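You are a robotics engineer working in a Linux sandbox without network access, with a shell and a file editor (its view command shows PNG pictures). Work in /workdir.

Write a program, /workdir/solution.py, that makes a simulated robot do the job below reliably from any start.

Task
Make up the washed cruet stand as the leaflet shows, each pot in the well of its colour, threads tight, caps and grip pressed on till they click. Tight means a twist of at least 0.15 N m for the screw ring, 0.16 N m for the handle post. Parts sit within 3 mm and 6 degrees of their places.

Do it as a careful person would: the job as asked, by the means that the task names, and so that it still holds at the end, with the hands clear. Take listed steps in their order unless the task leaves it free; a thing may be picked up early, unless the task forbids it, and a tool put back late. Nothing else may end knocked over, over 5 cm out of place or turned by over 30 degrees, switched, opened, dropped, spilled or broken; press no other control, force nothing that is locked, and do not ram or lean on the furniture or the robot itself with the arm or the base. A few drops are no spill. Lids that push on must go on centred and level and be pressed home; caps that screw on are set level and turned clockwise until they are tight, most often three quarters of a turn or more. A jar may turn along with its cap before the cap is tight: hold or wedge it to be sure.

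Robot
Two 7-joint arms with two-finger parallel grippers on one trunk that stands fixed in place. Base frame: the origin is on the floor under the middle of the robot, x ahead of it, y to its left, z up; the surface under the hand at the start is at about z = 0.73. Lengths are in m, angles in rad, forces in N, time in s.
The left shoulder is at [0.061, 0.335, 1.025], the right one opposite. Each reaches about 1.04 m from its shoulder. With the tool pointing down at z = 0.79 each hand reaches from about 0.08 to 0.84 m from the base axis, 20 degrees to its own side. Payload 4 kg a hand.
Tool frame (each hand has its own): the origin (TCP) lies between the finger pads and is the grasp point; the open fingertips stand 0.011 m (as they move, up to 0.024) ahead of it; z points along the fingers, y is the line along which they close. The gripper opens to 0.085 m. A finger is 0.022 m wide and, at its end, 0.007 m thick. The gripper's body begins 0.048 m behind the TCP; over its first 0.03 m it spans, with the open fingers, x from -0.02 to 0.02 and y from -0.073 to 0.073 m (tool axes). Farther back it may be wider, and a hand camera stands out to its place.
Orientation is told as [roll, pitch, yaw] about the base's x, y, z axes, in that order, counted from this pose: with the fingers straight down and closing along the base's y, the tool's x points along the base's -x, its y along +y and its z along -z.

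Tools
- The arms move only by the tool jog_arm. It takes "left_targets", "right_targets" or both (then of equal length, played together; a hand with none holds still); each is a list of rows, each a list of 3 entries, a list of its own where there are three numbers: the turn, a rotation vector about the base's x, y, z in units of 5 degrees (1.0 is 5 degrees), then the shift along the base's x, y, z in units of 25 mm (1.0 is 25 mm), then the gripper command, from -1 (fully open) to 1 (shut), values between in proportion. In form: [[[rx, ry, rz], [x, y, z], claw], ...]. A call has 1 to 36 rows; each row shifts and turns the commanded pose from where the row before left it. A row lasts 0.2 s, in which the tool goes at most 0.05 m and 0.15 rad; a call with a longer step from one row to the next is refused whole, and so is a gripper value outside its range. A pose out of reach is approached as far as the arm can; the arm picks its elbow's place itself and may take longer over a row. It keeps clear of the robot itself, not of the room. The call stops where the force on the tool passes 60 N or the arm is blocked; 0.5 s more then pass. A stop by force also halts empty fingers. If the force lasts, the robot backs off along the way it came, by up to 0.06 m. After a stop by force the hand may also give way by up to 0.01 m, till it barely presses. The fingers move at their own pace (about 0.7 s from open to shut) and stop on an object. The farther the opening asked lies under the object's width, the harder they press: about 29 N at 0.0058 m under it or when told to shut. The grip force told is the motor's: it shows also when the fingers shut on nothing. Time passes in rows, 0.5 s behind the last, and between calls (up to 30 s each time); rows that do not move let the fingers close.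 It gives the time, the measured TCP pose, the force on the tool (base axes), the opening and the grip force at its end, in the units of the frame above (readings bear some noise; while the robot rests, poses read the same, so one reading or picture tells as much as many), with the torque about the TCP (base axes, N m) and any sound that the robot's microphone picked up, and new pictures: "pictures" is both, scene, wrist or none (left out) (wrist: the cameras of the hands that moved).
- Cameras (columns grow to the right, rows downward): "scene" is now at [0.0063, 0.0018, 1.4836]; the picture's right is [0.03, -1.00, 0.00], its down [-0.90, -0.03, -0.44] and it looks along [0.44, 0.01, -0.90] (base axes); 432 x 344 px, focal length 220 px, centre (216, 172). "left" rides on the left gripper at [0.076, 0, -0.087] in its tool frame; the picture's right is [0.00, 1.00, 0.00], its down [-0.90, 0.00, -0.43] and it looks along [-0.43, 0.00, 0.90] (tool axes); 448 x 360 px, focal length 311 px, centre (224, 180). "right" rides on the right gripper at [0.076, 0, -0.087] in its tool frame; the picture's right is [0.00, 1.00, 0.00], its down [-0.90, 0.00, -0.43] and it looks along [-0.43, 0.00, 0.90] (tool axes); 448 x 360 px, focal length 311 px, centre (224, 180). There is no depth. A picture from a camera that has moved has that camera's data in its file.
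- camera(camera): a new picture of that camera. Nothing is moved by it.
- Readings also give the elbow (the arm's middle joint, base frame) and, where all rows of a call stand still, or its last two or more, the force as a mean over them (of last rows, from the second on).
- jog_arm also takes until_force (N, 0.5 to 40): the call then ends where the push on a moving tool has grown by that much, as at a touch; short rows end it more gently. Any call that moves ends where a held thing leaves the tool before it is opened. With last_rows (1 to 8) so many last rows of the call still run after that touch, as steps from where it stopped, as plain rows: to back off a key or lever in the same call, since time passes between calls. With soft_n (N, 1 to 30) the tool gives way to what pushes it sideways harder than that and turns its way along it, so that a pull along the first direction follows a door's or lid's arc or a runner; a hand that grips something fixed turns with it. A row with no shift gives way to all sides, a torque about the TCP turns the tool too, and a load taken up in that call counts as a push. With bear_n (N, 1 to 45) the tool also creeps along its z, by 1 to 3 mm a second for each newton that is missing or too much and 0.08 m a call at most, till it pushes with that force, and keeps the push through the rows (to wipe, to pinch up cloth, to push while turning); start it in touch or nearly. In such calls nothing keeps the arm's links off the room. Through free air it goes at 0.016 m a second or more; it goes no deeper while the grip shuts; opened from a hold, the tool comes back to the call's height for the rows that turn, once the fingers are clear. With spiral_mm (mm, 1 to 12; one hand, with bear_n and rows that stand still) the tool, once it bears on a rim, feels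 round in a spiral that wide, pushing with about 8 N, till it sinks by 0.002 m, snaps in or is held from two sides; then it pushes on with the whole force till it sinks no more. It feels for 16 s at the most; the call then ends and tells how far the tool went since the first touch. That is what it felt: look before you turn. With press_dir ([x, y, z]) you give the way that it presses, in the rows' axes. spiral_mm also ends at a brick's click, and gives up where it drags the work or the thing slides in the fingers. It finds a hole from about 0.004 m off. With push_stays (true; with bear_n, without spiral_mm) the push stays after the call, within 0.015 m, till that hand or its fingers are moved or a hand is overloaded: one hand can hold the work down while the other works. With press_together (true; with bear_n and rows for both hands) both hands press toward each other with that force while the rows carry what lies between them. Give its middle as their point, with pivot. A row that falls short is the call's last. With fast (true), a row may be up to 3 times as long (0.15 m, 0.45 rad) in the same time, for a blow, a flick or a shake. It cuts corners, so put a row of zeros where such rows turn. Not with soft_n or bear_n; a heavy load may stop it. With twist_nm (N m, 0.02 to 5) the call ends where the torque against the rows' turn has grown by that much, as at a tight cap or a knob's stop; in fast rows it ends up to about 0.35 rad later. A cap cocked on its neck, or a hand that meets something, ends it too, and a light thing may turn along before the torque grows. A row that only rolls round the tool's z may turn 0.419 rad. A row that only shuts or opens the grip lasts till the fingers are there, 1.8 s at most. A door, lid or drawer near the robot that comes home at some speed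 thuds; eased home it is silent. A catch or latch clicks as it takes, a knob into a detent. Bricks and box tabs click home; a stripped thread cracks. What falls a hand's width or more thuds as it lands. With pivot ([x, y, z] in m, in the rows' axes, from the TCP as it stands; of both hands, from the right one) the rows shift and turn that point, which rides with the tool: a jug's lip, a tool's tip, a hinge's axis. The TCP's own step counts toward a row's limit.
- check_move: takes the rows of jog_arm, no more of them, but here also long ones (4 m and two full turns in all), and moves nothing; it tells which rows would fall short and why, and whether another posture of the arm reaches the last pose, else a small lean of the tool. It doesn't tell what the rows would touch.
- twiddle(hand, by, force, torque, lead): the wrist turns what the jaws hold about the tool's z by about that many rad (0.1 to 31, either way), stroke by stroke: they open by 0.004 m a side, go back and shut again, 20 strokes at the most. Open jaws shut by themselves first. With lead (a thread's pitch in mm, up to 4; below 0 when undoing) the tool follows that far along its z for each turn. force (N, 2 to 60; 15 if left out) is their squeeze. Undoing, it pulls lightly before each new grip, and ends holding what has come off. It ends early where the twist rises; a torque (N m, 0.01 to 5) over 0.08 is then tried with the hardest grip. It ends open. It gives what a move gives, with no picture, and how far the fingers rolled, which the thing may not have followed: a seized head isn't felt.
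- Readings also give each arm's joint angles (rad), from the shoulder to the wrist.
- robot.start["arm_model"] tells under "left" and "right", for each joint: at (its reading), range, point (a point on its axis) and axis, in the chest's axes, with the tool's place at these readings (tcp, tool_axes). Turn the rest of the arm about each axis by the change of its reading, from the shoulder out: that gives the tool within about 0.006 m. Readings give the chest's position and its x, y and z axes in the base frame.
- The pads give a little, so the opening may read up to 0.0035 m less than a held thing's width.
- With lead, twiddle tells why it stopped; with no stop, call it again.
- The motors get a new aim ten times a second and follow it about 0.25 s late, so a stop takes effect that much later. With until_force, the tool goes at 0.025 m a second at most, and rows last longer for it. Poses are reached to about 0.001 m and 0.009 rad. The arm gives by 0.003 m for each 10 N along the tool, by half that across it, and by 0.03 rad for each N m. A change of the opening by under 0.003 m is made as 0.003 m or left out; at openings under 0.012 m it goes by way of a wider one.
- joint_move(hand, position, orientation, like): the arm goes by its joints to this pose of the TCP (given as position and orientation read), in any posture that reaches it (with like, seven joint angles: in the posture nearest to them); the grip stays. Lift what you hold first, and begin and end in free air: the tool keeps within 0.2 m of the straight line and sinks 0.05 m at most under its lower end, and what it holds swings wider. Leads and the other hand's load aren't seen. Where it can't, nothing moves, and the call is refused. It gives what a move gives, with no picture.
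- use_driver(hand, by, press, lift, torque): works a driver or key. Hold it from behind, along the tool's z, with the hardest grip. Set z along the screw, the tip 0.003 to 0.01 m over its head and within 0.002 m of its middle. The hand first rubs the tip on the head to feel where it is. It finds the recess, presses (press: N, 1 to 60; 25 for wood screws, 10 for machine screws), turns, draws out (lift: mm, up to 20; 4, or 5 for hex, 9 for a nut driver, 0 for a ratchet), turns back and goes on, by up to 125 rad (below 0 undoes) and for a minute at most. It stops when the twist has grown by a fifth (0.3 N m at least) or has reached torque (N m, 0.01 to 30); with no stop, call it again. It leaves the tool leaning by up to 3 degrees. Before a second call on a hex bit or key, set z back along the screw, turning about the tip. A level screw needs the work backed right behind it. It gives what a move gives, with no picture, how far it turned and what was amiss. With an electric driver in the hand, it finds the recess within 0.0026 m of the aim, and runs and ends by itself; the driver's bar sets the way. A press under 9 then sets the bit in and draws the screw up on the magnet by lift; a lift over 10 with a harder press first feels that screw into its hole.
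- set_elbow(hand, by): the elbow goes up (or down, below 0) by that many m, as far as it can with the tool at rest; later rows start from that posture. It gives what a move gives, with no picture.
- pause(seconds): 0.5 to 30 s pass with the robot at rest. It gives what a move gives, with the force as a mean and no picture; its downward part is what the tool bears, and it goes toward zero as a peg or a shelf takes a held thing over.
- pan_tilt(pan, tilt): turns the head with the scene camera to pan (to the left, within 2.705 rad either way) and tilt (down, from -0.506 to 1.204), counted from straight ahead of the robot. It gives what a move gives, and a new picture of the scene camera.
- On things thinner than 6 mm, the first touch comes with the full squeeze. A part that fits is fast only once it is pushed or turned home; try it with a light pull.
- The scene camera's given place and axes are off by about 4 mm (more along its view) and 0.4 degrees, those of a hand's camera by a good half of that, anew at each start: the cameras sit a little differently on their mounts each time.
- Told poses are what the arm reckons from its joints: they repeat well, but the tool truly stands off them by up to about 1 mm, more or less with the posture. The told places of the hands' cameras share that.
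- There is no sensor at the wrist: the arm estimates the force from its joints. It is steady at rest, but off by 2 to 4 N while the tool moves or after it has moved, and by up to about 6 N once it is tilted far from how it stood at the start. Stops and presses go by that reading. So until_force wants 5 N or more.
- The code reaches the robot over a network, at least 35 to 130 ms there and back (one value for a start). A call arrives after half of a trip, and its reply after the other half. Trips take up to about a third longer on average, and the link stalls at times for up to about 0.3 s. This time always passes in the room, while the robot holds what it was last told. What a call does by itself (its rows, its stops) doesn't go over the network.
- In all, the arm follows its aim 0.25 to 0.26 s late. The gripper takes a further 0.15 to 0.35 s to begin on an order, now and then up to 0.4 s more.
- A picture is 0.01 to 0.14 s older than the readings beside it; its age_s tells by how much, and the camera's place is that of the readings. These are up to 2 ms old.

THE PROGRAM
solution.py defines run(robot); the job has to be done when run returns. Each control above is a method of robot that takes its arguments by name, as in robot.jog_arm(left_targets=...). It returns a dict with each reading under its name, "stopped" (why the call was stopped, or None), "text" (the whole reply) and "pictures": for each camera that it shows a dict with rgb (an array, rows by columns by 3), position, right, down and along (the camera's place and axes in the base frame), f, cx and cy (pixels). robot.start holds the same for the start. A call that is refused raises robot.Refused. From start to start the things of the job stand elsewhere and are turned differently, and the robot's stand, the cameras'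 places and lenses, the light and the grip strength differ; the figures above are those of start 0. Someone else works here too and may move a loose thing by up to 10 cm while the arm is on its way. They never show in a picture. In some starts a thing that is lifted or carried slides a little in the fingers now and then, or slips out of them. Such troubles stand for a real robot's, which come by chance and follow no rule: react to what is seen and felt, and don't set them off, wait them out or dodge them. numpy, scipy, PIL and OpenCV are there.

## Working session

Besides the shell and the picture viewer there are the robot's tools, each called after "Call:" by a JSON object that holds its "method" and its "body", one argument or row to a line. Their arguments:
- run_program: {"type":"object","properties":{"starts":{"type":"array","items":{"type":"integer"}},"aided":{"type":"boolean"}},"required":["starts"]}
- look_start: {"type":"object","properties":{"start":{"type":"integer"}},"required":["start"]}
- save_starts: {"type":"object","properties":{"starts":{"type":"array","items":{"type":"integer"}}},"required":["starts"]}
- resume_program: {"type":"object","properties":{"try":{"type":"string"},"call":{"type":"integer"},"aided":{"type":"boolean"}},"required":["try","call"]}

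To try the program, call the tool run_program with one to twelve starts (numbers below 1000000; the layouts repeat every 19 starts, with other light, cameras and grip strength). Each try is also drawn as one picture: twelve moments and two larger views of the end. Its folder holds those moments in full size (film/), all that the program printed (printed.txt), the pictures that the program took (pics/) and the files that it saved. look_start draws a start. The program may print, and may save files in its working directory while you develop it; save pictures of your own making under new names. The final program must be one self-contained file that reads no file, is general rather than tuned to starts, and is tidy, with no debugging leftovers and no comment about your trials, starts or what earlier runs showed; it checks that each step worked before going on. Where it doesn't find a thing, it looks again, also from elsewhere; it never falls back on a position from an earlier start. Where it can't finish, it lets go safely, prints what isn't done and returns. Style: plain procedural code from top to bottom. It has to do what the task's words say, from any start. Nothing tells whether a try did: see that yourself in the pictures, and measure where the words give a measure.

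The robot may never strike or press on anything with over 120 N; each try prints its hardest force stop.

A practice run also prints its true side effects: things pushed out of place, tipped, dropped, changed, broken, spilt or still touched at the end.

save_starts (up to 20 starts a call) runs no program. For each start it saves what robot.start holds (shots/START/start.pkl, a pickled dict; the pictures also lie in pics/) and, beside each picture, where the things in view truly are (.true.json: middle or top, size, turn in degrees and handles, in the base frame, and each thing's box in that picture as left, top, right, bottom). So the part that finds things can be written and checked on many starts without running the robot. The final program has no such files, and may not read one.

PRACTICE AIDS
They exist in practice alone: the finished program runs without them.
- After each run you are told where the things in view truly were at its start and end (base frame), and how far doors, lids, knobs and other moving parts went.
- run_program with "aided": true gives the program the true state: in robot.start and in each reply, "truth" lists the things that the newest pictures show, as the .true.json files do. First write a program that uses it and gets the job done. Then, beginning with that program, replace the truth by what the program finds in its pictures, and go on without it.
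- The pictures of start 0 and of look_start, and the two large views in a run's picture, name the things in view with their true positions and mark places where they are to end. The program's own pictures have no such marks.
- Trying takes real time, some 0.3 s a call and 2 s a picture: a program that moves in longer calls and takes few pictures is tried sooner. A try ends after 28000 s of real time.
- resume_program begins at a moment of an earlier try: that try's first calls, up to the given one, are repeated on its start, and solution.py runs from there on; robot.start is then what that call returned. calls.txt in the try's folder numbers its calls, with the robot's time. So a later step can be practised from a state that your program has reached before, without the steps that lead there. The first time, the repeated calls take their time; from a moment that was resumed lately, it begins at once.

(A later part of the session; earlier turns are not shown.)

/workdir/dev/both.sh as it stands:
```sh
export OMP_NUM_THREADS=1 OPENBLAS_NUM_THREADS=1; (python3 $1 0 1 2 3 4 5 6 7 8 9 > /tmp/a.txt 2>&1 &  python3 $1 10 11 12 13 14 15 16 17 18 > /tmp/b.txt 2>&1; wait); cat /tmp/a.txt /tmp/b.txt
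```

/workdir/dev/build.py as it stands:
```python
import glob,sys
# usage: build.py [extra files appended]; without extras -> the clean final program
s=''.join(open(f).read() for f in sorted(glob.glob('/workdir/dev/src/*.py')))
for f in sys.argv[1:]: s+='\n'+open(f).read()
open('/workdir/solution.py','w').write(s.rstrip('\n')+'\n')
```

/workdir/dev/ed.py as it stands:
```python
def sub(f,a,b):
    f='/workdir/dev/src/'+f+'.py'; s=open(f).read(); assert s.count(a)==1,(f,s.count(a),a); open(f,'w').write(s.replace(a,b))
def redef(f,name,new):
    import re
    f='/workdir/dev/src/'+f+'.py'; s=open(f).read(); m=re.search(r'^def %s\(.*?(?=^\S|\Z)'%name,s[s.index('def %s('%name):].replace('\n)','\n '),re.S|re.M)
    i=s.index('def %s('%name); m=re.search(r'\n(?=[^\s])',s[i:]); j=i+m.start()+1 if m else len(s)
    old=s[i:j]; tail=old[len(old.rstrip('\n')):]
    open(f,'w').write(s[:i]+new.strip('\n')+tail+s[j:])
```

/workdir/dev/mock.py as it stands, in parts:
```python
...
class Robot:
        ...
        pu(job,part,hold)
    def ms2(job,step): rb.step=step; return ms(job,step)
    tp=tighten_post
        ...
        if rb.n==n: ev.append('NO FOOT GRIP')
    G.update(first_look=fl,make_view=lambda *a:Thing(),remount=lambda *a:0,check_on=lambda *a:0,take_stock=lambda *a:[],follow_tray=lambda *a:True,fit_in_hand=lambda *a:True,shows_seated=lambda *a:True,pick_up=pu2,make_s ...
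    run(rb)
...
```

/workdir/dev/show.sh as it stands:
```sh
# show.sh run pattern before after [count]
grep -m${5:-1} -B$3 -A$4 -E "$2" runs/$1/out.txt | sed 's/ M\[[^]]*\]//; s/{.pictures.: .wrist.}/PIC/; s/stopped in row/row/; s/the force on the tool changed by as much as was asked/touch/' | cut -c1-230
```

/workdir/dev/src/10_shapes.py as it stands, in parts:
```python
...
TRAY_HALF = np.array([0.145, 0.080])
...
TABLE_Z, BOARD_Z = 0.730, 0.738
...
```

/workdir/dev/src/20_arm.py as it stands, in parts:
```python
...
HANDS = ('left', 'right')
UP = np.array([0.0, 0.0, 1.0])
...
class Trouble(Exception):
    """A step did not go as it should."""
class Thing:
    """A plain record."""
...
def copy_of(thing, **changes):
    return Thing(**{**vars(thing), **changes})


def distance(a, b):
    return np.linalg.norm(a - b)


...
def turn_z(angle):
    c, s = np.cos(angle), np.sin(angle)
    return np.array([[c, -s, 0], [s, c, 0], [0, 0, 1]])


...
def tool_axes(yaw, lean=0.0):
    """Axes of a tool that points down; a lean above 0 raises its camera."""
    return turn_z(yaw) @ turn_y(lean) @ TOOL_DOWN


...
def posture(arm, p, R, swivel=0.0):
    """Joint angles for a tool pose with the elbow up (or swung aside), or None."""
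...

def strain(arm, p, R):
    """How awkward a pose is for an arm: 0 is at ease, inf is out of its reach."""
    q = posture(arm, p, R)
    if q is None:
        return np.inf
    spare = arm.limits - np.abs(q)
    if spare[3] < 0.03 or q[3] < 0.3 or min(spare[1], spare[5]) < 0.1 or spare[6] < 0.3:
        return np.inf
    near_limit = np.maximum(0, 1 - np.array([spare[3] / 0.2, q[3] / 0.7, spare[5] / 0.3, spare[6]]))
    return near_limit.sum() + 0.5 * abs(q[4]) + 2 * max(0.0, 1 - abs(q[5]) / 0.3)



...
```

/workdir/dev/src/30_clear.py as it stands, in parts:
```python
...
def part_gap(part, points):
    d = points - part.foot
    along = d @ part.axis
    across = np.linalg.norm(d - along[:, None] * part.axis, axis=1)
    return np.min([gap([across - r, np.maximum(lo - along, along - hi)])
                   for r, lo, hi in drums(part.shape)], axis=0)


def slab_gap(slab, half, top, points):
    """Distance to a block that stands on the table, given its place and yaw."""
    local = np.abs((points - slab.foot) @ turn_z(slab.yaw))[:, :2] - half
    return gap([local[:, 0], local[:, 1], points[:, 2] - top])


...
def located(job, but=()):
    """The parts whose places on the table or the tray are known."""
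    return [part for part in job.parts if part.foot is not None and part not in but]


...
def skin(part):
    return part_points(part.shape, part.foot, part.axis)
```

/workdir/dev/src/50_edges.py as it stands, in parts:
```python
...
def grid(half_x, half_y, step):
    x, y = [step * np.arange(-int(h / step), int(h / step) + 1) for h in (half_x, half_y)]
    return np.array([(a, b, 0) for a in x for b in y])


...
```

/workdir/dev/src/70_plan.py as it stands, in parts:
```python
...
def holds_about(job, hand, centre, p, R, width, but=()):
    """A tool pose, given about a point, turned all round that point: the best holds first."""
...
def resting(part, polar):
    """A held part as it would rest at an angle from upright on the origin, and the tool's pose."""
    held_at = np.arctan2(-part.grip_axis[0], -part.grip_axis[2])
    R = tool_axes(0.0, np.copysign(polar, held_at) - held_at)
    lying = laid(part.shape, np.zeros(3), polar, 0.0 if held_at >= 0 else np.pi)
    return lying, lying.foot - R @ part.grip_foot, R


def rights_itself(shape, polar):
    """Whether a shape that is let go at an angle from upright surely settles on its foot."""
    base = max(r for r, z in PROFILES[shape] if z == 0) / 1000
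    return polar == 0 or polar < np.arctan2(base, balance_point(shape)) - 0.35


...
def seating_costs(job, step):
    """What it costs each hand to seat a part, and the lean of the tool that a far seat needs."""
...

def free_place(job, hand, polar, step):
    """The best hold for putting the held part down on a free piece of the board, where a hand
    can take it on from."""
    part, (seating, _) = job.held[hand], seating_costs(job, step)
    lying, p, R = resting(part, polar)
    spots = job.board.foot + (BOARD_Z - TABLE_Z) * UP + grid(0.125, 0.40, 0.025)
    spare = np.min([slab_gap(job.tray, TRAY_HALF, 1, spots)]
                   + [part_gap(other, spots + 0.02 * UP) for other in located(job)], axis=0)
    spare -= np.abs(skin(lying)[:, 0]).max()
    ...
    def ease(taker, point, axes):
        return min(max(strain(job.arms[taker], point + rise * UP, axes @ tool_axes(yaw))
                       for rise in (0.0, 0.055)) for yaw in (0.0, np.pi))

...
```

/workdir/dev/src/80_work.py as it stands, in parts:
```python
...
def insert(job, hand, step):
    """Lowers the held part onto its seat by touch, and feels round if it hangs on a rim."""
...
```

```bash
cd /workdir && bash dev/show.sh 021_start57 REFUSED 3 7 | sed 's/ F\[[^]]*\]//' | cut -c1-190; echo; bash dev/show.sh 021_start61 REFUSED 3 7 | sed 's/ F\[[^]]*\]//'| cut -c1-190; echo; grep -E "#(8[2-9]|9[0-2]) " runs/021_start68/out.txt | sed 's/ F\[[^]]*\] M\[[^]]*\]//' | cut -c1-330; grep -A20 "first_look" runs/021_start57/out.txt | grep -E "sifter|lost"
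```

```text
   #132 449s pick_up  r n11 p[0.6701 -0.3549 0.7582] o[-0.003 -0.34 3.074] w54.5 q[-0.0 1.3 0.1 0.5 -0.1 1.7 0.0] {'until_force': 8} 
   #133 450s pick_up  r n1 p[0.6703 -0.3548 0.7587] o[-0.003 -0.338 3.073] w39.1 q[-0.0 1.3 0.1 0.5 -0.1 1.7 0.0]  
   #134 453s put_down  r n6 p[0.6707 -0.3544 1.0007] o[0.0 -0.138 3.072] w39.1 q[-0.0 0.9 0.1 0.5 -0.1 1.8 -0.0]  
   REFUSED joint_move it found no way there; nothing moved
   #135 457s put_down  r n11 p[0.5684 -0.3567 1.0079] o[0.002 0.972 2.62] w39.1 q[1.3 0.6 1.4 2.2 0.5 -0.0 -1.3]  
   #136 459s put_down  r n2 p[0.5681 -0.3554 0.9684] o[0.003 0.972 2.62] w39.1 q[1.3 0.7 1.4 2.3 0.5 -0.2 -1.3] PIC 
 fit_in_hand: True [0.65, 0.35, 0.41, 0.35, 0.31] shaker grip [-30.7 0.3 21.0] ax -70.3 tilt 14.6/15.0 est-true [0.2 -0.8 0.2] yaw 70.0 
   #137 460s come_down  r n3 p[0.5681 -0.3558 0.8396] o[0.004 0.978 2.618] w39.1 q[1.1 1.2 1.2 2.4 0.3 -0.5 -1.5]  
   #138 461s come_down  r n2 p[0.568 -0.3556 0.7911] o[0.004 0.978 2.62] w39.1 q[1.1 1.3 1.1 2.3 0.2 -0.6 -1.5]  
   #139 464s put_down  r n8 p[0.5683 -0.3551 0.7801] o[0.004 0.978 2.618] w39.1 q[1.1 1.4 1.1 2.3 0.1 -0.6 -1.5] {'until_force': 5} ['row 8 (right hand): touch']
   #140 465s let_go  r n2 p[0.5682 -0.3551 0.7801] o[0.004 0.978 2.618] w49.9 q[1.1 1.4 1.1 2.3 0.1 -0.6 -1.5]  

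   #119 403s pick_up  r n12 p[0.6277 -0.2499 0.7587] o[0.003 -0.328 3.065] w54.4 q[0.0 1.2 -0.2 0.8 0.1 1.4 -0.2] {'until_force': 8} 
   #120 405s pick_up  r n1 p[0.6278 -0.2499 0.7591] o[0.001 -0.328 3.065] w39.2 q[0.0 1.2 -0.2 0.8 0.1 1.4 -0.2]  
   #121 407s put_down  r n6 p[0.6272 -0.2495 0.9972] o[-0.003 -0.267 3.065] w39.2 q[0.1 0.9 -0.2 0.6 0.1 1.9 -0.3]  
   REFUSED joint_move it found no way there; nothing moved
   #122 411s put_down  r n11 p[0.5179 -0.0614 1.007] o[0.002 0.969 -2.965] w39.2 q[1.0 0.3 0.2 2.2 1.9 0.5 -2.4]  
   #123 412s put_down  r n2 p[0.5183 -0.061 0.9668] o[0.004 0.977 -2.964] w39.2 q[0.8 0.4 0.0 2.3 2.1 0.6 -2.6] PIC 
 fit_in_hand: True [0.66, 0.33, 0.33, 0.41, 0.31] shaker grip [-31.5 -0.2 21.8] ax -70.9 tilt 14.9/15.0 est-true [0.1 -0.3 -0.7] yaw 132.0 
   #124 414s come_down  r n3 p[0.5169 -0.0623 0.8413] o[-0.007 0.991 -2.971] w39.2 q[0.6 0.8 -0.3 2.3 2.4 1.1 -2.9]  
   #125 414s come_down  r n2 p[0.5168 -0.0623 0.7933] o[-0.007 0.99 -2.972] w39.2 q[0.5 1.0 -0.4 2.3 2.5 1.3 -2.9]  
   #126 417s put_down  r n8 p[0.5177 -0.0629 0.7799] o[-0.007 0.99 -2.972] w39.2 q[0.4 1.1 -0.6 2.3 2.5 1.4 -2.8] {'until_force': 5} ['row 8 (right hand): touch']
   #127 418s let_go  r n2 p[0.5177 -0.0629 0.7799] o[-0.007 0.99 -2.972] w50.4 q[0.4 1.1 -0.6 2.3 2.5 1.4 -2.8]  

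   #82 325s put_down joint_move l n0 p[0.4675 0.1859 1.0099] o[0.007 1.049 -2.609] w46.1 q[1.0 0.4 -0.0 2.2 1.3 1.1 -2.4]  
   #83 326s put_down  l n2 p[0.4672 0.1869 0.9696] o[0.005 1.049 -2.611] w46.1 q[1.0 0.5 0.0 2.2 1.3 1.1 -2.6] {'pictures': 'wrist'} 
   #84 329s come_down  l n3 p[0.469 0.1859 0.8474] o[-0.005 1.073 -2.627] w46.1 q[1.3 0.9 0.4 2.3 1.5 0.8 -3.1]  
   #85 331s come_down  l n2 p[0.4694 0.1853 0.7992] o[-0.009 1.073 -2.621] w46.1 q[1.7 1.3 1.0 2.2 1.3 0.1 -3.0]  
   #86 333s put_down  l n8 p[0.4692 0.1853 0.787] o[-0.009 1.073 -2.619] w46.1 q[1.7 1.4 1.0 2.2 0.7 0.1 -2.5] {'until_force': 5} ['stopped in row 8 (left hand): the force on the tool changed by as much as was asked']
   #87 334s let_go  l n2 p[0.4692 0.1854 0.787] o[-0.008 1.075 -2.621] w58.0 q[1.7 1.4 1.0 2.2 0.7 0.1 -2.5]  
   #88 335s let_go  l n4 p[0.4689 0.1859 0.8521] o[-0.007 1.074 -2.62] w58.0 q[1.7 1.2 1.1 2.3 0.8 0.1 -2.4] {'pictures': 'wrist'} ["left hand out of reach, approached as far as the arm can: row 2 (row 2: the arm would meet the robot's body; short by 0.009 m and 0.0 rad)"]
   #89 338s park  l n4 p[0.4688 0.1864 0.9853] o[0.001 1.075 -2.614] w58.0 q[1.7 0.6 0.9 2.2 1.1 0.7 -2.4]  
   #90 345s park joint_move l n0 p[0.3297 0.6207 1.0699] o[-0.004 0.003 -0.829] w58.0 q[-0.8 0.2 0.1 1.5 -0.0 1.4 -1.5]  
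   #91 346s park  l n1 p[0.3298 0.6197 1.0299] o[-0.002 -0.002 -0.831] w58.0 q[-0.8 0.2 0.1 1.6 -0.0 1.3 -1.5]  
   #92 353s pick_up  r n22 p[0.473 0.1894 0.9471] o[0.0 -0.005 2.267] w62.1 q[0.9 1.0 -0.0 0.6 0.0 1.6 -1.8] {'pictures': 'wrist'} 
   steel sifter [347.1 -209.9 738.1] sh 0.66 sc 3.1 tilt 0.0/0.0 est-true [0.1 -0.9 0.6] yaw -110.0
   steel sifter [627.8 -413.5 735.8] sh 0.50 sc 1.5 tilt 42.5/42.0 est-true [0.8 -1.4 -0.6] yaw -39.0
```

```bash
cd /workdir && python3 - <<'E'
import sys; sys.path.insert(0,'dev')
from ed import *
redef('20_arm','strain','''def strain(arm, p, R):
    """How awkward a pose is for an arm: 0 is at ease, inf is out of its reach."""
    q = posture(arm, p, R)
    if q is None:
        return np.inf
    spare = arm.limits - np.abs(q)
    if spare[3] < 0.03 or q[3] < 0.3 or min(spare[1], spare[5]) < 0.1 or spare[6] < 0.3:
        return np.inf
    margins = np.array([spare[3], q[3], spare[5], abs(q[5]), spare[6]]) / [0.45, 0.7, 0.3, 0.5, 1.0]
    return np.maximum(0, 1 - margins) @ [2, 1, 1, 2, 1] + 0.5 * abs(q[4])
''')
redef('70_plan','free_place','''def ease(arm, p, choices):
    """The least strain at a point and a little over it, with the best of some tool axes."""
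    return min(max(strain(arm, p + rise * UP, R) for rise in (0.0, 0.055)) for R in choices)


def ease_of_taking(arm, p, azimuth=0.0, lean=0.0):
    return ease(arm, p, [tool_axes(azimuth, lean), tool_axes(azimuth + np.pi, -lean)])


def free_place(job, hand, polar, step):
    """The best hold for putting the held part down on a free piece of the board, where a hand
    can take it on from."""
    part, (seating, _) = job.held[hand], seating_costs(job, step)
    lying, p, R = resting(part, polar)
    spots = job.board.foot + (BOARD_Z - TABLE_Z) * UP + grid(0.125, 0.40, 0.025)
    spare = np.min([slab_gap(job.tray, TRAY_HALF, 1, spots)]
                   + [part_gap(other, spots + 0.02 * UP) for other in located(job)], axis=0)
    spare -= np.abs(skin(lying)[:, 0]).max()
    spots, spare = spots[spare > 0.015], spare[spare > 0.015]
    all_round = [turn_z(yaw) @ R for yaw in np.arange(8) * np.pi / 4]
    costs = [50 * max(0.0, 0.055 - gap) + distance(spot[:2], job.aim[hand][0][:2])
             + ease(job.arms[hand], spot, all_round)
             + min(seating[taker] + ease_of_taking(job.arms[taker], spot) for taker in HANDS)
             for spot, gap in zip(spots + p[2] * UP, spare)]
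    best = Thing(cost=np.inf)
    for k in np.argsort(costs)[:90:3]:
        if costs[k] < best.cost or best.cost == np.inf:
            for hold in holds_about(job, hand, spots[k], p, R, part.width):
                hold.cost += min(costs[k], 50)
                if not rights_itself(part.shape, polar):
                    x, y, _ = turn_z(hold.yaw) @ lying.axis
                    hold.cost += min(20, *(ease_of_taking(arm, spots[k] + 0.03 * UP, np.arctan2(y, x),
                                                          polar / 2) for arm in job.arms.values()))
                best = copy_of(hold, spot=spots[k]) if hold.cost < best.cost else best
    if best.cost == np.inf:
        raise Trouble('there is no free place for the %s' % part.shape)
    return best
''')
s=open('dev/mock.py').read()
s=s.replace("    def ms2(","    def pd2(job,hand,polar,step):\n        pd(job,hand,polar,step); q=np.array(rb.now[hand+'_joint angles'])\n        if rb.P[hand][1][2,2]>-.85: ev.append('Q%s'%q[3:].round(1))\n    def ms2(").replace("pick_up=pu2,","pick_up=pu2,put_down=pd2,")
open('dev/mock.py','w').write(s)
E
bash dev/both.sh dev/mock.py | sed -E 's/[lr] [a-z ]+ ([1-4]?[0-9])->0 tool [0-9]+ cost [0-9.]+;? //g' | cut -c1-330
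```

```text
0: 416 calls 131 pics 4 jm 1151s cpu 25s | OK; r shaker 88->14 tool 18 cost 3.5; Q[ 2.  -0.1 -0.5  0.1];  {}
1: 444 calls 141 pics 2 jm 1223s cpu 28s | OK; r cap 10->14 tool 0 cost 2.1  {}
2: 363 calls 109 pics 2 jm 1029s cpu 14s | OK  {'load 0.001 move<travel cruet': 1}
3: 410 calls 125 pics 8 jm 1115s cpu 12s | OK; l cruet 91->0 tool 41 cost 2.3; Q[ 0.9  0.5  1.8 -2.5]; r toothpick pot 89->0 tool 39 cost 2.5; Q[ 2.1 -0.  -0.5  0. ];  {}
4: 420 calls 130 pics 7 jm 1146s cpu 13s | OK; r shaker 88->14 tool 18 cost 3.2; Q[ 2.1 -1.4 -0.9  0.4]; r toothpick pot 89->0 tool 39 cost 2.6; Q[ 2.1 -1.5 -0.8  0.6]; lid direct cost 2.9;  {}
5: 374 calls 115 pics 2 jm 1046s cpu 15s | OK;  {}
6: 404 calls 126 pics 5 jm 1109s cpu 19s | OK; l cruet 91->90 tool 1 cost 11.2; l cruet 90->0 tool 30 cost 2.3; Q[ 1.7  0.  -0.4 -0. ];  {}
7: 373 calls 115 pics 2 jm 1041s cpu 18s | OK; pourer direct cost 2.8; ring direct cost 3.3; dust cap direct cost 3.4;  {}
8: 362 calls 109 pics 2 jm 1018s cpu 17s | OK  {}
9: 404 calls 126 pics 4 jm 1116s cpu 15s | OK; cap direct cost 3.7  {}
10: 360 calls 109 pics 2 jm 1010s cpu 17s | OK  {}
11: 447 calls 137 pics 8 jm 1237s cpu 22s | OK; l cruet 90->0 tool 30 cost 2.4; Q[ 1.7  0.1 -0.4 -0.1]; l pourer 121->14 tool 51 cost 5.0; Q[ 2.   0.2 -0.7 -0.1];  {}
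12: 371 calls 115 pics 2 jm 1021s cpu 16s | OK; sifter direct cost 2.9; lid direct cost 2.8  {}
13: 403 calls 126 pics 3 jm 1104s cpu 19s | OK; l cruet 90->0 tool 40 cost 2.3; Q[ 2.  -0.  -0.4  0. ]; sifter direct cost 3.7; r cap 10->14 tool 9 cost 2.2  {}
14: 445 calls 137 pics 8 jm 1217s cpu 25s | OK; l cruet 91->0 tool 34 cost 3.7; Q[ 2.  -1.1 -0.8  0.4]; l pourer 122->14 tool 52 cost 5.3; Q[ 2.1 -0.1 -0.7  0. ];  {}
15: 375 calls 115 pics 2 jm 1053s cpu 18s | OK; pourer direct cost 3.3;  {}
16: 401 calls 127 pics 2 jm 1098s cpu 21s | OK;  {}
17: 406 calls 126 pics 5 jm 1117s cpu 20s | OK; r shaker 89->90 tool 0 cost 11.2; r shaker 90->0 tool 30 cost 2.3; Q[ 1.7 -0.2 -0.5  0.1];  {}
18: 402 calls 126 pics 4 jm 1090s cpu 22s | OK; r dust cap 91->0 tool 61 cost 3.0;  {}
```

```bash
cd /workdir && python3 dev/build.py dev/dbg.py && cp -r dev/src /tmp/src_022
```

```text
(no output)
```

Call:
{"method": "run_program", "body": {
  "starts": [60,62,63,66,70,71,73,74],
  "aided": true
}}

```text
start 60: the program ran to its end; ended at 1248 s after 427 calls; force stops 0; side effects: none; picture: runs/022_start60/film.png
truly, at the start (base frame, m): cruet tray middle [0.47, -0.06, 0.755], turned -90.0 degrees; brown cruet middle [0.381, 0.21, 0.783], turned 35.0 degrees; green cruet middle [0.43, 0.467, 0.753], turned 1.0 degrees; pourer middle [0.293, 0.048, 0.754], turned -18.0 degrees; white shaker middle [0.603, -0.174, 0.771], turned -60.0 degrees; sifter middle [0.62, -0.424, 0.745], turned -57.0 degrees; blue shaker middle [0.462, -0.268, 0.771], turned 103.0 degrees; sifter middle [0.335, -0.109, 0.745], turned 24.0 degrees; red chilli pot middle [0.538, 0.305, 0.76], turned -48.0 degrees; steel liner middle [0.461, 0.248, 0.764], turned 179.0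 degrees; red lid middle [0.361, 0.41, 0.749], turned 136.0 degrees; yellow toothpick pot middle [0.556, -0.567, 0.747], turned 6.0 degrees; dust cap middle [0.357, 0.314, 0.757], turned 43.0 degrees; dust cap middle [0.284, 0.165, 0.757], turned 81.0 degrees; screw ring middle [0.5, -0.405, 0.748], turned -110.0 degrees; screw ring middle [0.356, -0.36, 0.748], turned 144.0 degrees
truly, at the end (base frame, m): cruet tray middle [0.47, -0.06, 0.755], turned -91.0 degrees; brown cruet middle [0.511, 0.025, 0.801], turned 34.0 degrees; pourer middle [0.512, 0.025, 0.852], turned 30.0 degrees; green cruet middle [0.51, -0.145, 0.801], turned -43.0 degrees; pourer middle [0.509, -0.145, 0.852], turned -18.0 degrees; white shaker middle [0.432, 0.048, 0.789], turned -60.0 degrees; sifter middle [0.432, 0.048, 0.822], turned -57.0 degrees; blue shaker middle [0.465, -0.028, 0.786], turned -45.0 degrees; red chilli pot middle [0.43, -0.163, 0.778], turned -99.0 degrees; steel liner middle [0.429, -0.163, 0.787], turned -180.0 degrees; red lid middle [0.361, 0.41, 0.749], turned 136.0 degrees; yellow toothpick pot middle [0.43, -0.089, 0.786], turned -77.0 degrees; dust cap middle [0.357, 0.314, 0.757], turned 43.0 degrees; dust cap middle [0.284, 0.165, 0.757], turned 81.0 degrees; screw ring middle [0.425, -0.024, 0.778], turned -49.0 degrees; screw ring middle [0.493, -0.047, 0.778], turned -110.0 degrees
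trouble: the toothpick pot needs another hold
trouble: the ring is not in its place
trouble: the right hand was stopped: stopped in row 2 (right hand): the held thing left the tool; the commanded pose is now the measured one
trouble: the fingers missed the ring
trouble: the fingers missed the ring
trouble: the fingers missed the ring
trouble: the fingers missed the ring
trouble: the fingers missed the ring
trouble: the fingers missed the ring
trouble: the fingers missed the ring
trouble: the fingers missed the ring
trouble: the fingers missed the ring
trouble: the fingers missed the ring
trouble: the fingers missed the ring
trouble: the fingers missed the ring
trouble: the fingers missed the ring
trouble: the fingers missed the ring
not done: the black ring for the blue spot
not done: the black ring for the white spot
not done: the red dust cap for the green spot
not done: the red dust cap for the brown spot
not done: the brown grip for the stud spot
not done: the red lid for the red spot
not done: the yellow cap for the yellow spot

start 62: the program ran to its end; ended at 1202 s after 423 calls; force stops 0; side effects: none; picture: runs/022_start62/film.png
truly, at the start (base frame, m): cruet tray middle [0.557, 0.078, 0.755], turned -25.0 degrees; brown cruet middle [0.515, 0.267, 0.783], turned -3.0 degrees; pourer middle [0.599, 0.449, 0.754], turned 41.0 degrees; green cruet middle [0.687, 0.33, 0.783], turned -115.0 degrees; white shaker middle [0.59, -0.153, 0.771], turned -177.0 degrees; sifter middle [0.733, -0.389, 0.742], turned -160.0 degrees; blue shaker middle [0.501, -0.411, 0.771], turned -61.0 degrees; sifter middle [0.598, -0.429, 0.741], turned -166.0 degrees; red chilli pot middle [0.679, 0.463, 0.76], turned -80.0 degrees; steel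 liner middle [0.539, 0.476, 0.764], turned 68.0 degrees; red lid middle [0.529, 0.361, 0.752], turned 85.0 degrees; yellow toothpick pot middle [0.66, -0.106, 0.768], turned -20.0 degrees; dust cap middle [0.433, 0.286, 0.757], turned -48.0 degrees; dust cap middle [0.44, 0.378, 0.757], turned 117.0 degrees; screw ring middle [0.409, -0.363, 0.748], turned -12.0 degrees; screw ring middle [0.647, -0.237, 0.748], turned -178.0 degrees
truly, at the end (base frame, m): cruet tray middle [0.558, 0.079, 0.755], turned -25.0 degrees; brown cruet middle [0.499, 0.152, 0.801], turned -14.0 degrees; green cruet middle [0.653, 0.079, 0.801], turned -114.0 degrees; white shaker middle [0.443, 0.09, 0.789], turned -99.0 degrees; sifter middle [0.443, 0.09, 0.822], turned -107.0 degrees; blue shaker middle [0.506, 0.06, 0.789], turned 36.0 degrees; sifter middle [0.507, 0.06, 0.822], turned 171.0 degrees; red chilli pot middle [0.636, -0.001, 0.778], turned -70.0 degrees; steel liner middle [0.636, -0.001, 0.787], turned 40.0 degrees; red lid middle [0.635, -0.001, 0.82], turned 84.0 degrees; yellow toothpick pot middle [0.568, 0.03, 0.786], turned -1.0 degrees; dust cap middle [0.653, 0.079, 0.855], turned -67.0 degrees; dust cap middle [0.499, 0.152, 0.855], turned 118.0 degrees; screw ring middle [0.443, 0.09, 0.823], turned 24.0 degrees; screw ring middle [0.506, 0.06, 0.823], turned -123.0 degrees; yellow cap middle [0.568, 0.03, 0.814], turned 35.0 degrees
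trouble: the liner needs another hold
the cruet stand is made up

start 63: the program ran to its end; ended at 1243 s after 434 calls; force stops 0; side effects: none; picture: runs/022_start63/film.png
truly, at the start (base frame, m): cruet tray middle [0.47, 0.04, 0.755], turned -90.0 degrees; brown cruet middle [0.416, 0.486, 0.783], turned -169.0 degrees; pourer middle [0.453, 0.387, 0.754], turned 120.0 degrees; green cruet middle [0.692, 0.389, 0.753], turned 87.0 degrees; pourer middle [0.589, 0.091, 0.754], turned -149.0 degrees; white shaker middle [0.615, -0.139, 0.771], turned 81.0 degrees; sifter middle [0.483, -0.426, 0.742], turned -174.0 degrees; blue shaker middle [0.623, -0.226, 0.771], turned 176.0 degrees; sifter middle [0.534, -0.406, 0.745], turned 121.0 degrees; red chilli pot middle [0.562, 0.498, 0.76], turned -173.0 degrees; steel liner middle [0.351, 0.322, 0.764], turned -40.0 degrees; red lid middle [0.415, 0.255, 0.752], turned -2.0 degrees; yellow toothpick pot middle [0.596, -0.016, 0.768], turned -2.0 degrees; dust cap middle [0.309, 0.089, 0.757], turned -149.0 degrees; dust cap middle [0.286, 0.281, 0.757], turned 107.0 degrees; screw ring middle [0.53, -0.259, 0.748], turned 111.0 degrees
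truly, at the end (base frame, m): cruet tray middle [0.471, 0.041, 0.755], turned -90.0 degrees; brown cruet middle [0.513, 0.125, 0.801], turned -169.0 degrees; pourer middle [0.513, 0.125, 0.852], turned 118.0 degrees; green cruet middle [0.511, -0.045, 0.801], turned 2.0 degrees; pourer middle [0.511, -0.045, 0.852], turned -150.0 degrees; white shaker middle [0.432, 0.15, 0.789], turned 152.0 degrees; sifter middle [0.432, 0.15, 0.822], turned 30.0 degrees; blue shaker middle [0.433, 0.079, 0.789], turned -101.0 degrees; sifter middle [0.433, 0.079, 0.822], turned -137.0 degrees; red chilli pot middle [0.43, -0.063, 0.778], turned -103.0 degrees; steel liner middle [0.431, -0.062, 0.787], turned -39.0 degrees; red lid middle [0.431, -0.062, 0.82], turned -2.0 degrees; yellow toothpick pot middle [0.431, 0.01, 0.786], turned 8.0 degrees; dust cap middle [0.511, -0.045, 0.855], turned -149.0 degrees; dust cap middle [0.513, 0.125, 0.855], turned 107.0 degrees; screw ring middle [0.432, 0.15, 0.823], turned 168.0 degrees
trouble: the cruet needs another hold
the cruet stand is made up

start 66: the program ran to its end; ended at 1342 s after 473 calls; force stops 0; side effects: none; picture: runs/022_start66/film.png
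truly, at the start (base frame, m): cruet tray middle [0.295, 0.096, 0.755], turned -89.0 degrees; brown cruet middle [0.465, 0.498, 0.783], turned -7.0 degrees; pourer middle [0.548, -0.055, 0.754], turned 0.0 degrees; green cruet middle [0.456, 0.417, 0.783], turned 87.0 degrees; pourer middle [0.562, 0.062, 0.754], turned -107.0 degrees; white shaker middle [0.547, -0.118, 0.771], turned -19.0 degrees; sifter middle [0.418, -0.316, 0.745], turned -105.0 degrees; blue shaker middle [0.39, -0.157, 0.771], turned 6.0 degrees; sifter middle [0.239, -0.104, 0.745], turned -1.0 degrees; red chilli pot middle [0.589, 0.398, 0.757], turned 161.0 degrees; steel liner middle [0.251, 0.511, 0.762], turned 53.0 degrees; red lid middle [0.33, 0.51, 0.749], turned -117.0 degrees; yellow toothpick pot middle [0.318, -0.173, 0.768], turned -4.0 degrees; dust cap middle [0.547, 0.488, 0.757], turned 158.0 degrees; dust cap middle [0.32, 0.305, 0.757], turned 8.0 degrees; screw ring middle [0.374, -0.413, 0.748], turned 108.0 degrees
truly, at the end (base frame, m): cruet tray middle [0.296, 0.093, 0.755], turned -91.0 degrees; brown cruet middle [0.337, 0.177, 0.801], turned -8.0 degrees; green cruet middle [0.334, 0.007, 0.801], turned 88.0 degrees; white shaker middle [0.258, 0.203, 0.789], turned 83.0 degrees; sifter middle [0.258, 0.133, 0.822], turned -71.0 degrees; blue shaker middle [0.258, 0.133, 0.789], turned 86.0 degrees; sifter middle [0.258, 0.203, 0.822], turned 61.0 degrees; red chilli pot middle [0.254, -0.01, 0.778], turned 121.0 degrees; steel liner middle [0.254, -0.01, 0.787], turned 16.0 degrees; red lid middle [0.254, -0.009, 0.82], turned -158.0 degrees; yellow toothpick pot middle [0.255, 0.064, 0.786], turned -6.0 degrees; dust cap middle [0.337, 0.177, 0.855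], turned 158.0 degrees; dust cap middle [0.334, 0.007, 0.855], turned 10.0 degrees; screw ring middle [0.258, 0.203, 0.823], turned 176.0 degrees; screw ring middle [0.258, 0.133, 0.823], turned -142.0 degrees; yellow cap middle [0.255, 0.064, 0.814], turned -88.0 degrees
trouble: the sifter has been moved
trouble: the sifter has been moved
trouble: the sifter has been moved
trouble: the sifter needs another hold
the cruet stand is made up

start 70: the program ran to its end; ended at 1206 s after 432 calls; force stops 0; side effects: none; picture: runs/022_start70/film.png
truly, at the start (base frame, m): cruet tray middle [0.443, -0.038, 0.755], turned 93.0 degrees; brown cruet middle [0.532, 0.169, 0.783], turned -14.0 degrees; pourer middle [0.322, 0.134, 0.754], turned -66.0 degrees; green cruet middle [0.387, 0.457, 0.753], turned 5.0 degrees; pourer middle [0.272, 0.0, 0.754], turned 124.0 degrees; white shaker middle [0.557, -0.466, 0.771], turned 62.0 degrees; sifter middle [0.284, -0.152, 0.745], turned -155.0 degrees; blue shaker middle [0.424, -0.51, 0.771], turned 1.0 degrees; sifter middle [0.276, -0.455, 0.745], turned 97.0 degrees; red chilli pot middle [0.481, 0.274, 0.76], turned 9.0 degrees; steel liner middle [0.347, 0.326, 0.764], turned 104.0 degrees; red lid middle [0.333, 0.237, 0.752], turned 69.0 degrees; yellow toothpick pot middle [0.443, -0.275, 0.768], turned 19.0 degrees; dust cap middle [0.251, 0.154, 0.757], turned 36.0 degrees; dust cap middle [0.241, 0.243, 0.757], turned 89.0 degrees; screw ring middle [0.585, -0.391, 0.745], turned 178.0 degrees
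truly, at the end (base frame, m): cruet tray middle [0.443, -0.038, 0.755], turned 93.0 degrees; brown cruet middle [0.407, -0.124, 0.801], turned -17.0 degrees; green cruet middle [0.398, 0.045, 0.801], turned -128.0 degrees; white shaker middle [0.489, -0.142, 0.789], turned 121.0 degrees; sifter middle [0.485, -0.072, 0.822], turned -81.0 degrees; blue shaker middle [0.486, -0.072, 0.789], turned 56.0 degrees; sifter middle [0.489, -0.143, 0.822], turned 165.0 degrees; red lid middle [0.478, 0.068, 0.82], turned 70.0 degrees; yellow toothpick pot middle [0.481, -0.006, 0.786], turned 88.0 degrees; dust cap middle [0.398, 0.045, 0.855], turned 36.0 degrees; dust cap middle [0.407, -0.124, 0.855], turned 87.0 degrees; screw ring middle [0.489, -0.142, 0.823], turned -131.0 degrees; screw ring middle [0.486, -0.072, 0.823], turned -118.0 degrees; yellow cap middle [0.481, -0.006, 0.814], turned 151.0 degrees; handle post middle [0.403, -0.04, 0.83], turned -86.0 degrees; wooden grip middle [0.403, -0.04, 0.91], turned -167.0 degrees
trouble: the sifter needs another hold
trouble: the ring needs another hold
trouble: the ring needs another hold
the cruet stand is made up

start 71: the program ran to its end; ended at 1408 s after 510 calls; force stops 0; side effects: none; picture: runs/022_start71/film.png
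truly, at the start (base frame, m): cruet tray middle [0.556, -0.138, 0.755], turned -77.0 degrees; brown cruet middle [0.739, 0.475, 0.753], turned 0.0 degrees; pourer middle [0.46, 0.307, 0.754], turned -73.0 degrees; green cruet middle [0.589, 0.298, 0.783], turned 26.0 degrees; pourer middle [0.782, 0.184, 0.741], turned -148.0 degrees; white shaker middle [0.659, -0.488, 0.771], turned 166.0 degrees; sifter middle [0.398, -0.005, 0.745], turned 2.0 degrees; blue shaker middle [0.702, -0.373, 0.771], turned -172.0 degrees; sifter middle [0.718, -0.239, 0.745], turned -24.0 degrees; red chilli pot middle [0.579, 0.137, 0.76], turned 130.0 degrees; steel liner middle [0.436, 0.23, 0.764], turned -166.0 degrees; red lid middle [0.662, 0.196, 0.752], turned 81.0 degrees; yellow toothpick pot middle [0.603, -0.373, 0.768], turned -26.0 degrees; dust cap middle [0.401, 0.109, 0.757], turned 13.0 degrees; dust cap middle [0.464, 0.131, 0.757], turned 140.0 degrees; screw ring middle [0.396, -0.066, 0.748], turned -66.0 degrees
truly, at the end (base frame, m): cruet tray middle [0.557, -0.137, 0.755], turned -77.0 degrees; brown cruet middle [0.577, -0.045, 0.801], turned -15.0 degrees; green cruet middle [0.615, -0.21, 0.801], turned 27.0 degrees; white shaker middle [0.494, -0.04, 0.789], turned -178.0 degrees; blue shaker middle [0.51, -0.108, 0.789], turned -72.0 degrees; red chilli pot middle [0.542, -0.247, 0.778], turned 130.0 degrees; red lid middle [0.542, -0.247, 0.82], turned 75.0 degrees; yellow toothpick pot middle [0.525, -0.176, 0.786], turned -22.0 degrees; dust cap middle [0.577, -0.045, 0.855], turned 13.0 degrees; dust cap middle [0.615, -0.21, 0.855], turned 140.0 degrees; screw ring middle [0.51, -0.108, 0.823], turned -21.0 degrees; screw ring middle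 [0.494, -0.04, 0.823], turned 74.0 degrees; yellow cap middle [0.525, -0.176, 0.814], turned -131.0 degrees; handle post middle [0.596, -0.128, 0.83], turned -90.0 degrees; wooden grip middle [0.596, -0.128, 0.91], turned 88.0 degrees
trouble: the shaker has been moved
trouble: the pourer needs another hold
trouble: the right hand fell short
trouble: the right hand fell short
the cruet stand is made up

start 73: the program ran to its end; ended at 378 s after 82 calls; force stops 0; side effects: none; picture: runs/022_start73/film.png
truly, at the start (base frame, m): cruet tray middle [0.57, 0.14, 0.755], turned -90.0 degrees; brown cruet middle [0.698, 0.188, 0.783], turned 50.0 degrees; green cruet middle [0.533, 0.506, 0.783], turned 174.0 degrees; white shaker middle [0.689, 0.05, 0.771], turned 165.0 degrees; sifter middle [0.554, -0.263, 0.745], turned 37.0 degrees; blue shaker middle [0.394, -0.192, 0.771], turned 115.0 degrees; sifter middle [0.486, -0.292, 0.745], turned -54.0 degrees; red chilli pot middle [0.57, 0.418, 0.76], turned -150.0 degrees; steel liner middle [0.412, 0.245, 0.764], turned -85.0 degrees; red lid middle [0.488, 0.59, 0.752], turned 3.0 degrees; yellow toothpick pot middle [0.713, -0.021, 0.768], turned 33.0 degrees; dust cap middle [0.381, 0.549, 0.757], turned 51.0 degrees; dust cap middle [0.543, 0.584, 0.757], turned 176.0 degrees; screw ring middle [0.641, -0.258, 0.748], turned 13.0 degrees; screw ring middle [0.547, -0.324, 0.747], turned -180.0 degrees; yellow cap middle [0.437, -0.125, 0.745], turned 154.0 degrees
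truly, at the end (base frame, m): cruet tray middle [0.57, 0.14, 0.755], turned -90.0 degrees; brown cruet middle [0.698, 0.188, 0.783], turned 50.0 degrees; green cruet middle [0.533, 0.506, 0.783], turned 174.0 degrees; white shaker middle [0.689, 0.05, 0.771], turned 165.0 degrees; sifter middle [0.554, -0.263, 0.745], turned 37.0 degrees; blue shaker middle [0.394, -0.192, 0.771], turned 115.0 degrees; sifter middle [0.486, -0.292, 0.745], turned -54.0 degrees; red chilli pot middle [0.57, 0.418, 0.76], turned -150.0 degrees; steel liner middle [0.412, 0.245, 0.764], turned -85.0 degrees; red lid middle [0.488, 0.59, 0.752], turned 3.0 degrees; yellow toothpick pot middle [0.713, -0.021, 0.768], turned 33.0 degrees; dust cap middle [0.381, 0.549, 0.757], turned 51.0 degrees; dust cap middle [0.543, 0.584, 0.757], turned 176.0 degrees; screw ring middle [0.641, -0.258, 0.748], turned 13.0 degrees; screw ring middle [0.547, -0.324, 0.747], turned -180.0 degrees; yellow cap middle [0.437, -0.125, 0.745], turned 154.0 degrees
trouble: the fingers met something on their way to the post
trouble: the fingers met something on their way to the post
trouble: the fingers met something on their way to the post
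trouble: the fingers met something on their way to the post
trouble: the fingers met something on their way to the post
trouble: the fingers met something on their way to the post
trouble: the fingers met something on their way to the post
trouble: the fingers met something on their way to the post
trouble: the fingers met something on their way to the post
trouble: the fingers met something on their way to the post
trouble: the fingers met something on their way to the post
trouble: the fingers met something on their way to the post
trouble: the fingers met something on their way to the post
trouble: the fingers met something on their way to the post
trouble: the fingers met something on their way to the post
trouble: the fingers met something on their way to the post
not done: the steel post for the stud spot
not done: the green cruet for the green spot
not done: the brown cruet for the brown spot
not done: the blue shaker for the blue spot
not done: the white shaker for the white spot
not done: the red chilli pot for the red spot
not done: the yellow toothpick pot for the yellow spot
not done: the steel liner for the red spot
not done: the steel pourer for the green spot
not done: the steel pourer for the brown spot
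not done: the steel sifter for the blue spot
not done: the steel sifter for the white spot
not done: the black ring for the blue spot
not done: the black ring for the white spot
not done: the red dust cap for the green spot
not done: the red dust cap for the brown spot
not done: the brown grip for the stud spot
not done: the red lid for the red spot
not done: the yellow cap for the yellow spot

start 74: the program ran to its end; ended at 1265 s after 458 calls; force stops 0; side effects: none; picture: runs/022_start74/film.png
truly, at the start (base frame, m): cruet tray middle [0.47, 0.04, 0.755], turned -90.0 degrees; brown cruet middle [0.6, 0.235, 0.783], turned 151.0 degrees; green cruet middle [0.587, 0.356, 0.783], turned 34.0 degrees; white shaker middle [0.563, -0.272, 0.771], turned 73.0 degrees; sifter middle [0.623, -0.313, 0.745], turned 44.0 degrees; blue shaker middle [0.678, -0.209, 0.75], turned -87.0 degrees; sifter middle [0.339, -0.074, 0.745], turned -128.0 degrees; red chilli pot middle [0.385, 0.496, 0.76], turned 152.0 degrees; steel liner middle [0.611, 0.513, 0.761], turned 41.0 degrees; red lid middle [0.378, 0.411, 0.752], turned 77.0 degrees; yellow toothpick pot middle [0.356, -0.404, 0.768], turned -81.0 degrees; dust cap middle [0.602, 0.073, 0.757], turned -143.0 degrees; dust cap middle [0.615, 0.158, 0.757], turned -151.0 degrees; screw ring middle [0.294, 0.068, 0.748], turned -13.0 degrees; screw ring middle [0.466, -0.265, 0.748], turned 153.0 degrees; yellow cap middle [0.535, -0.398, 0.745], turned -103.0 degrees
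truly, at the end (base frame, m): cruet tray middle [0.471, 0.042, 0.755], turned -90.0 degrees; brown cruet middle [0.512, 0.127, 0.801], turned 154.0 degrees; green cruet middle [0.511, -0.044, 0.801], turned 36.0 degrees; white shaker middle [0.432, 0.151, 0.789], turned 174.0 degrees; blue shaker middle [0.431, 0.081, 0.789], turned -13.0 degrees; sifter middle [0.431, 0.081, 0.822], turned -69.0 degrees; red chilli pot middle [0.432, -0.062, 0.778], turned 85.0 degrees; steel liner middle [0.432, -0.062, 0.787], turned 103.0 degrees; red lid middle [0.432, -0.061, 0.82], turned 77.0 degrees; yellow toothpick pot middle [0.432, 0.012, 0.786], turned 83.0 degrees; dust cap middle [0.511, -0.044, 0.855], turned -143.0 degrees; dust cap middle [0.512, 0.127, 0.855], turned -152.0 degrees; screw ring middle [0.431, 0.081, 0.823], turned 35.0 degrees; screw ring middle [0.432, 0.151, 0.823], turned -158.0 degrees; yellow cap middle [0.432, 0.012, 0.814], turned -13.0 degrees; handle post middle [0.511, 0.041, 0.83], turned -90.0 degrees
trouble: the cruet needs another hold
trouble: the right hand was stopped: stopped in row 4 (right hand): the held thing left the tool; the commanded pose is now the measured one
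the cruet stand is made up
```

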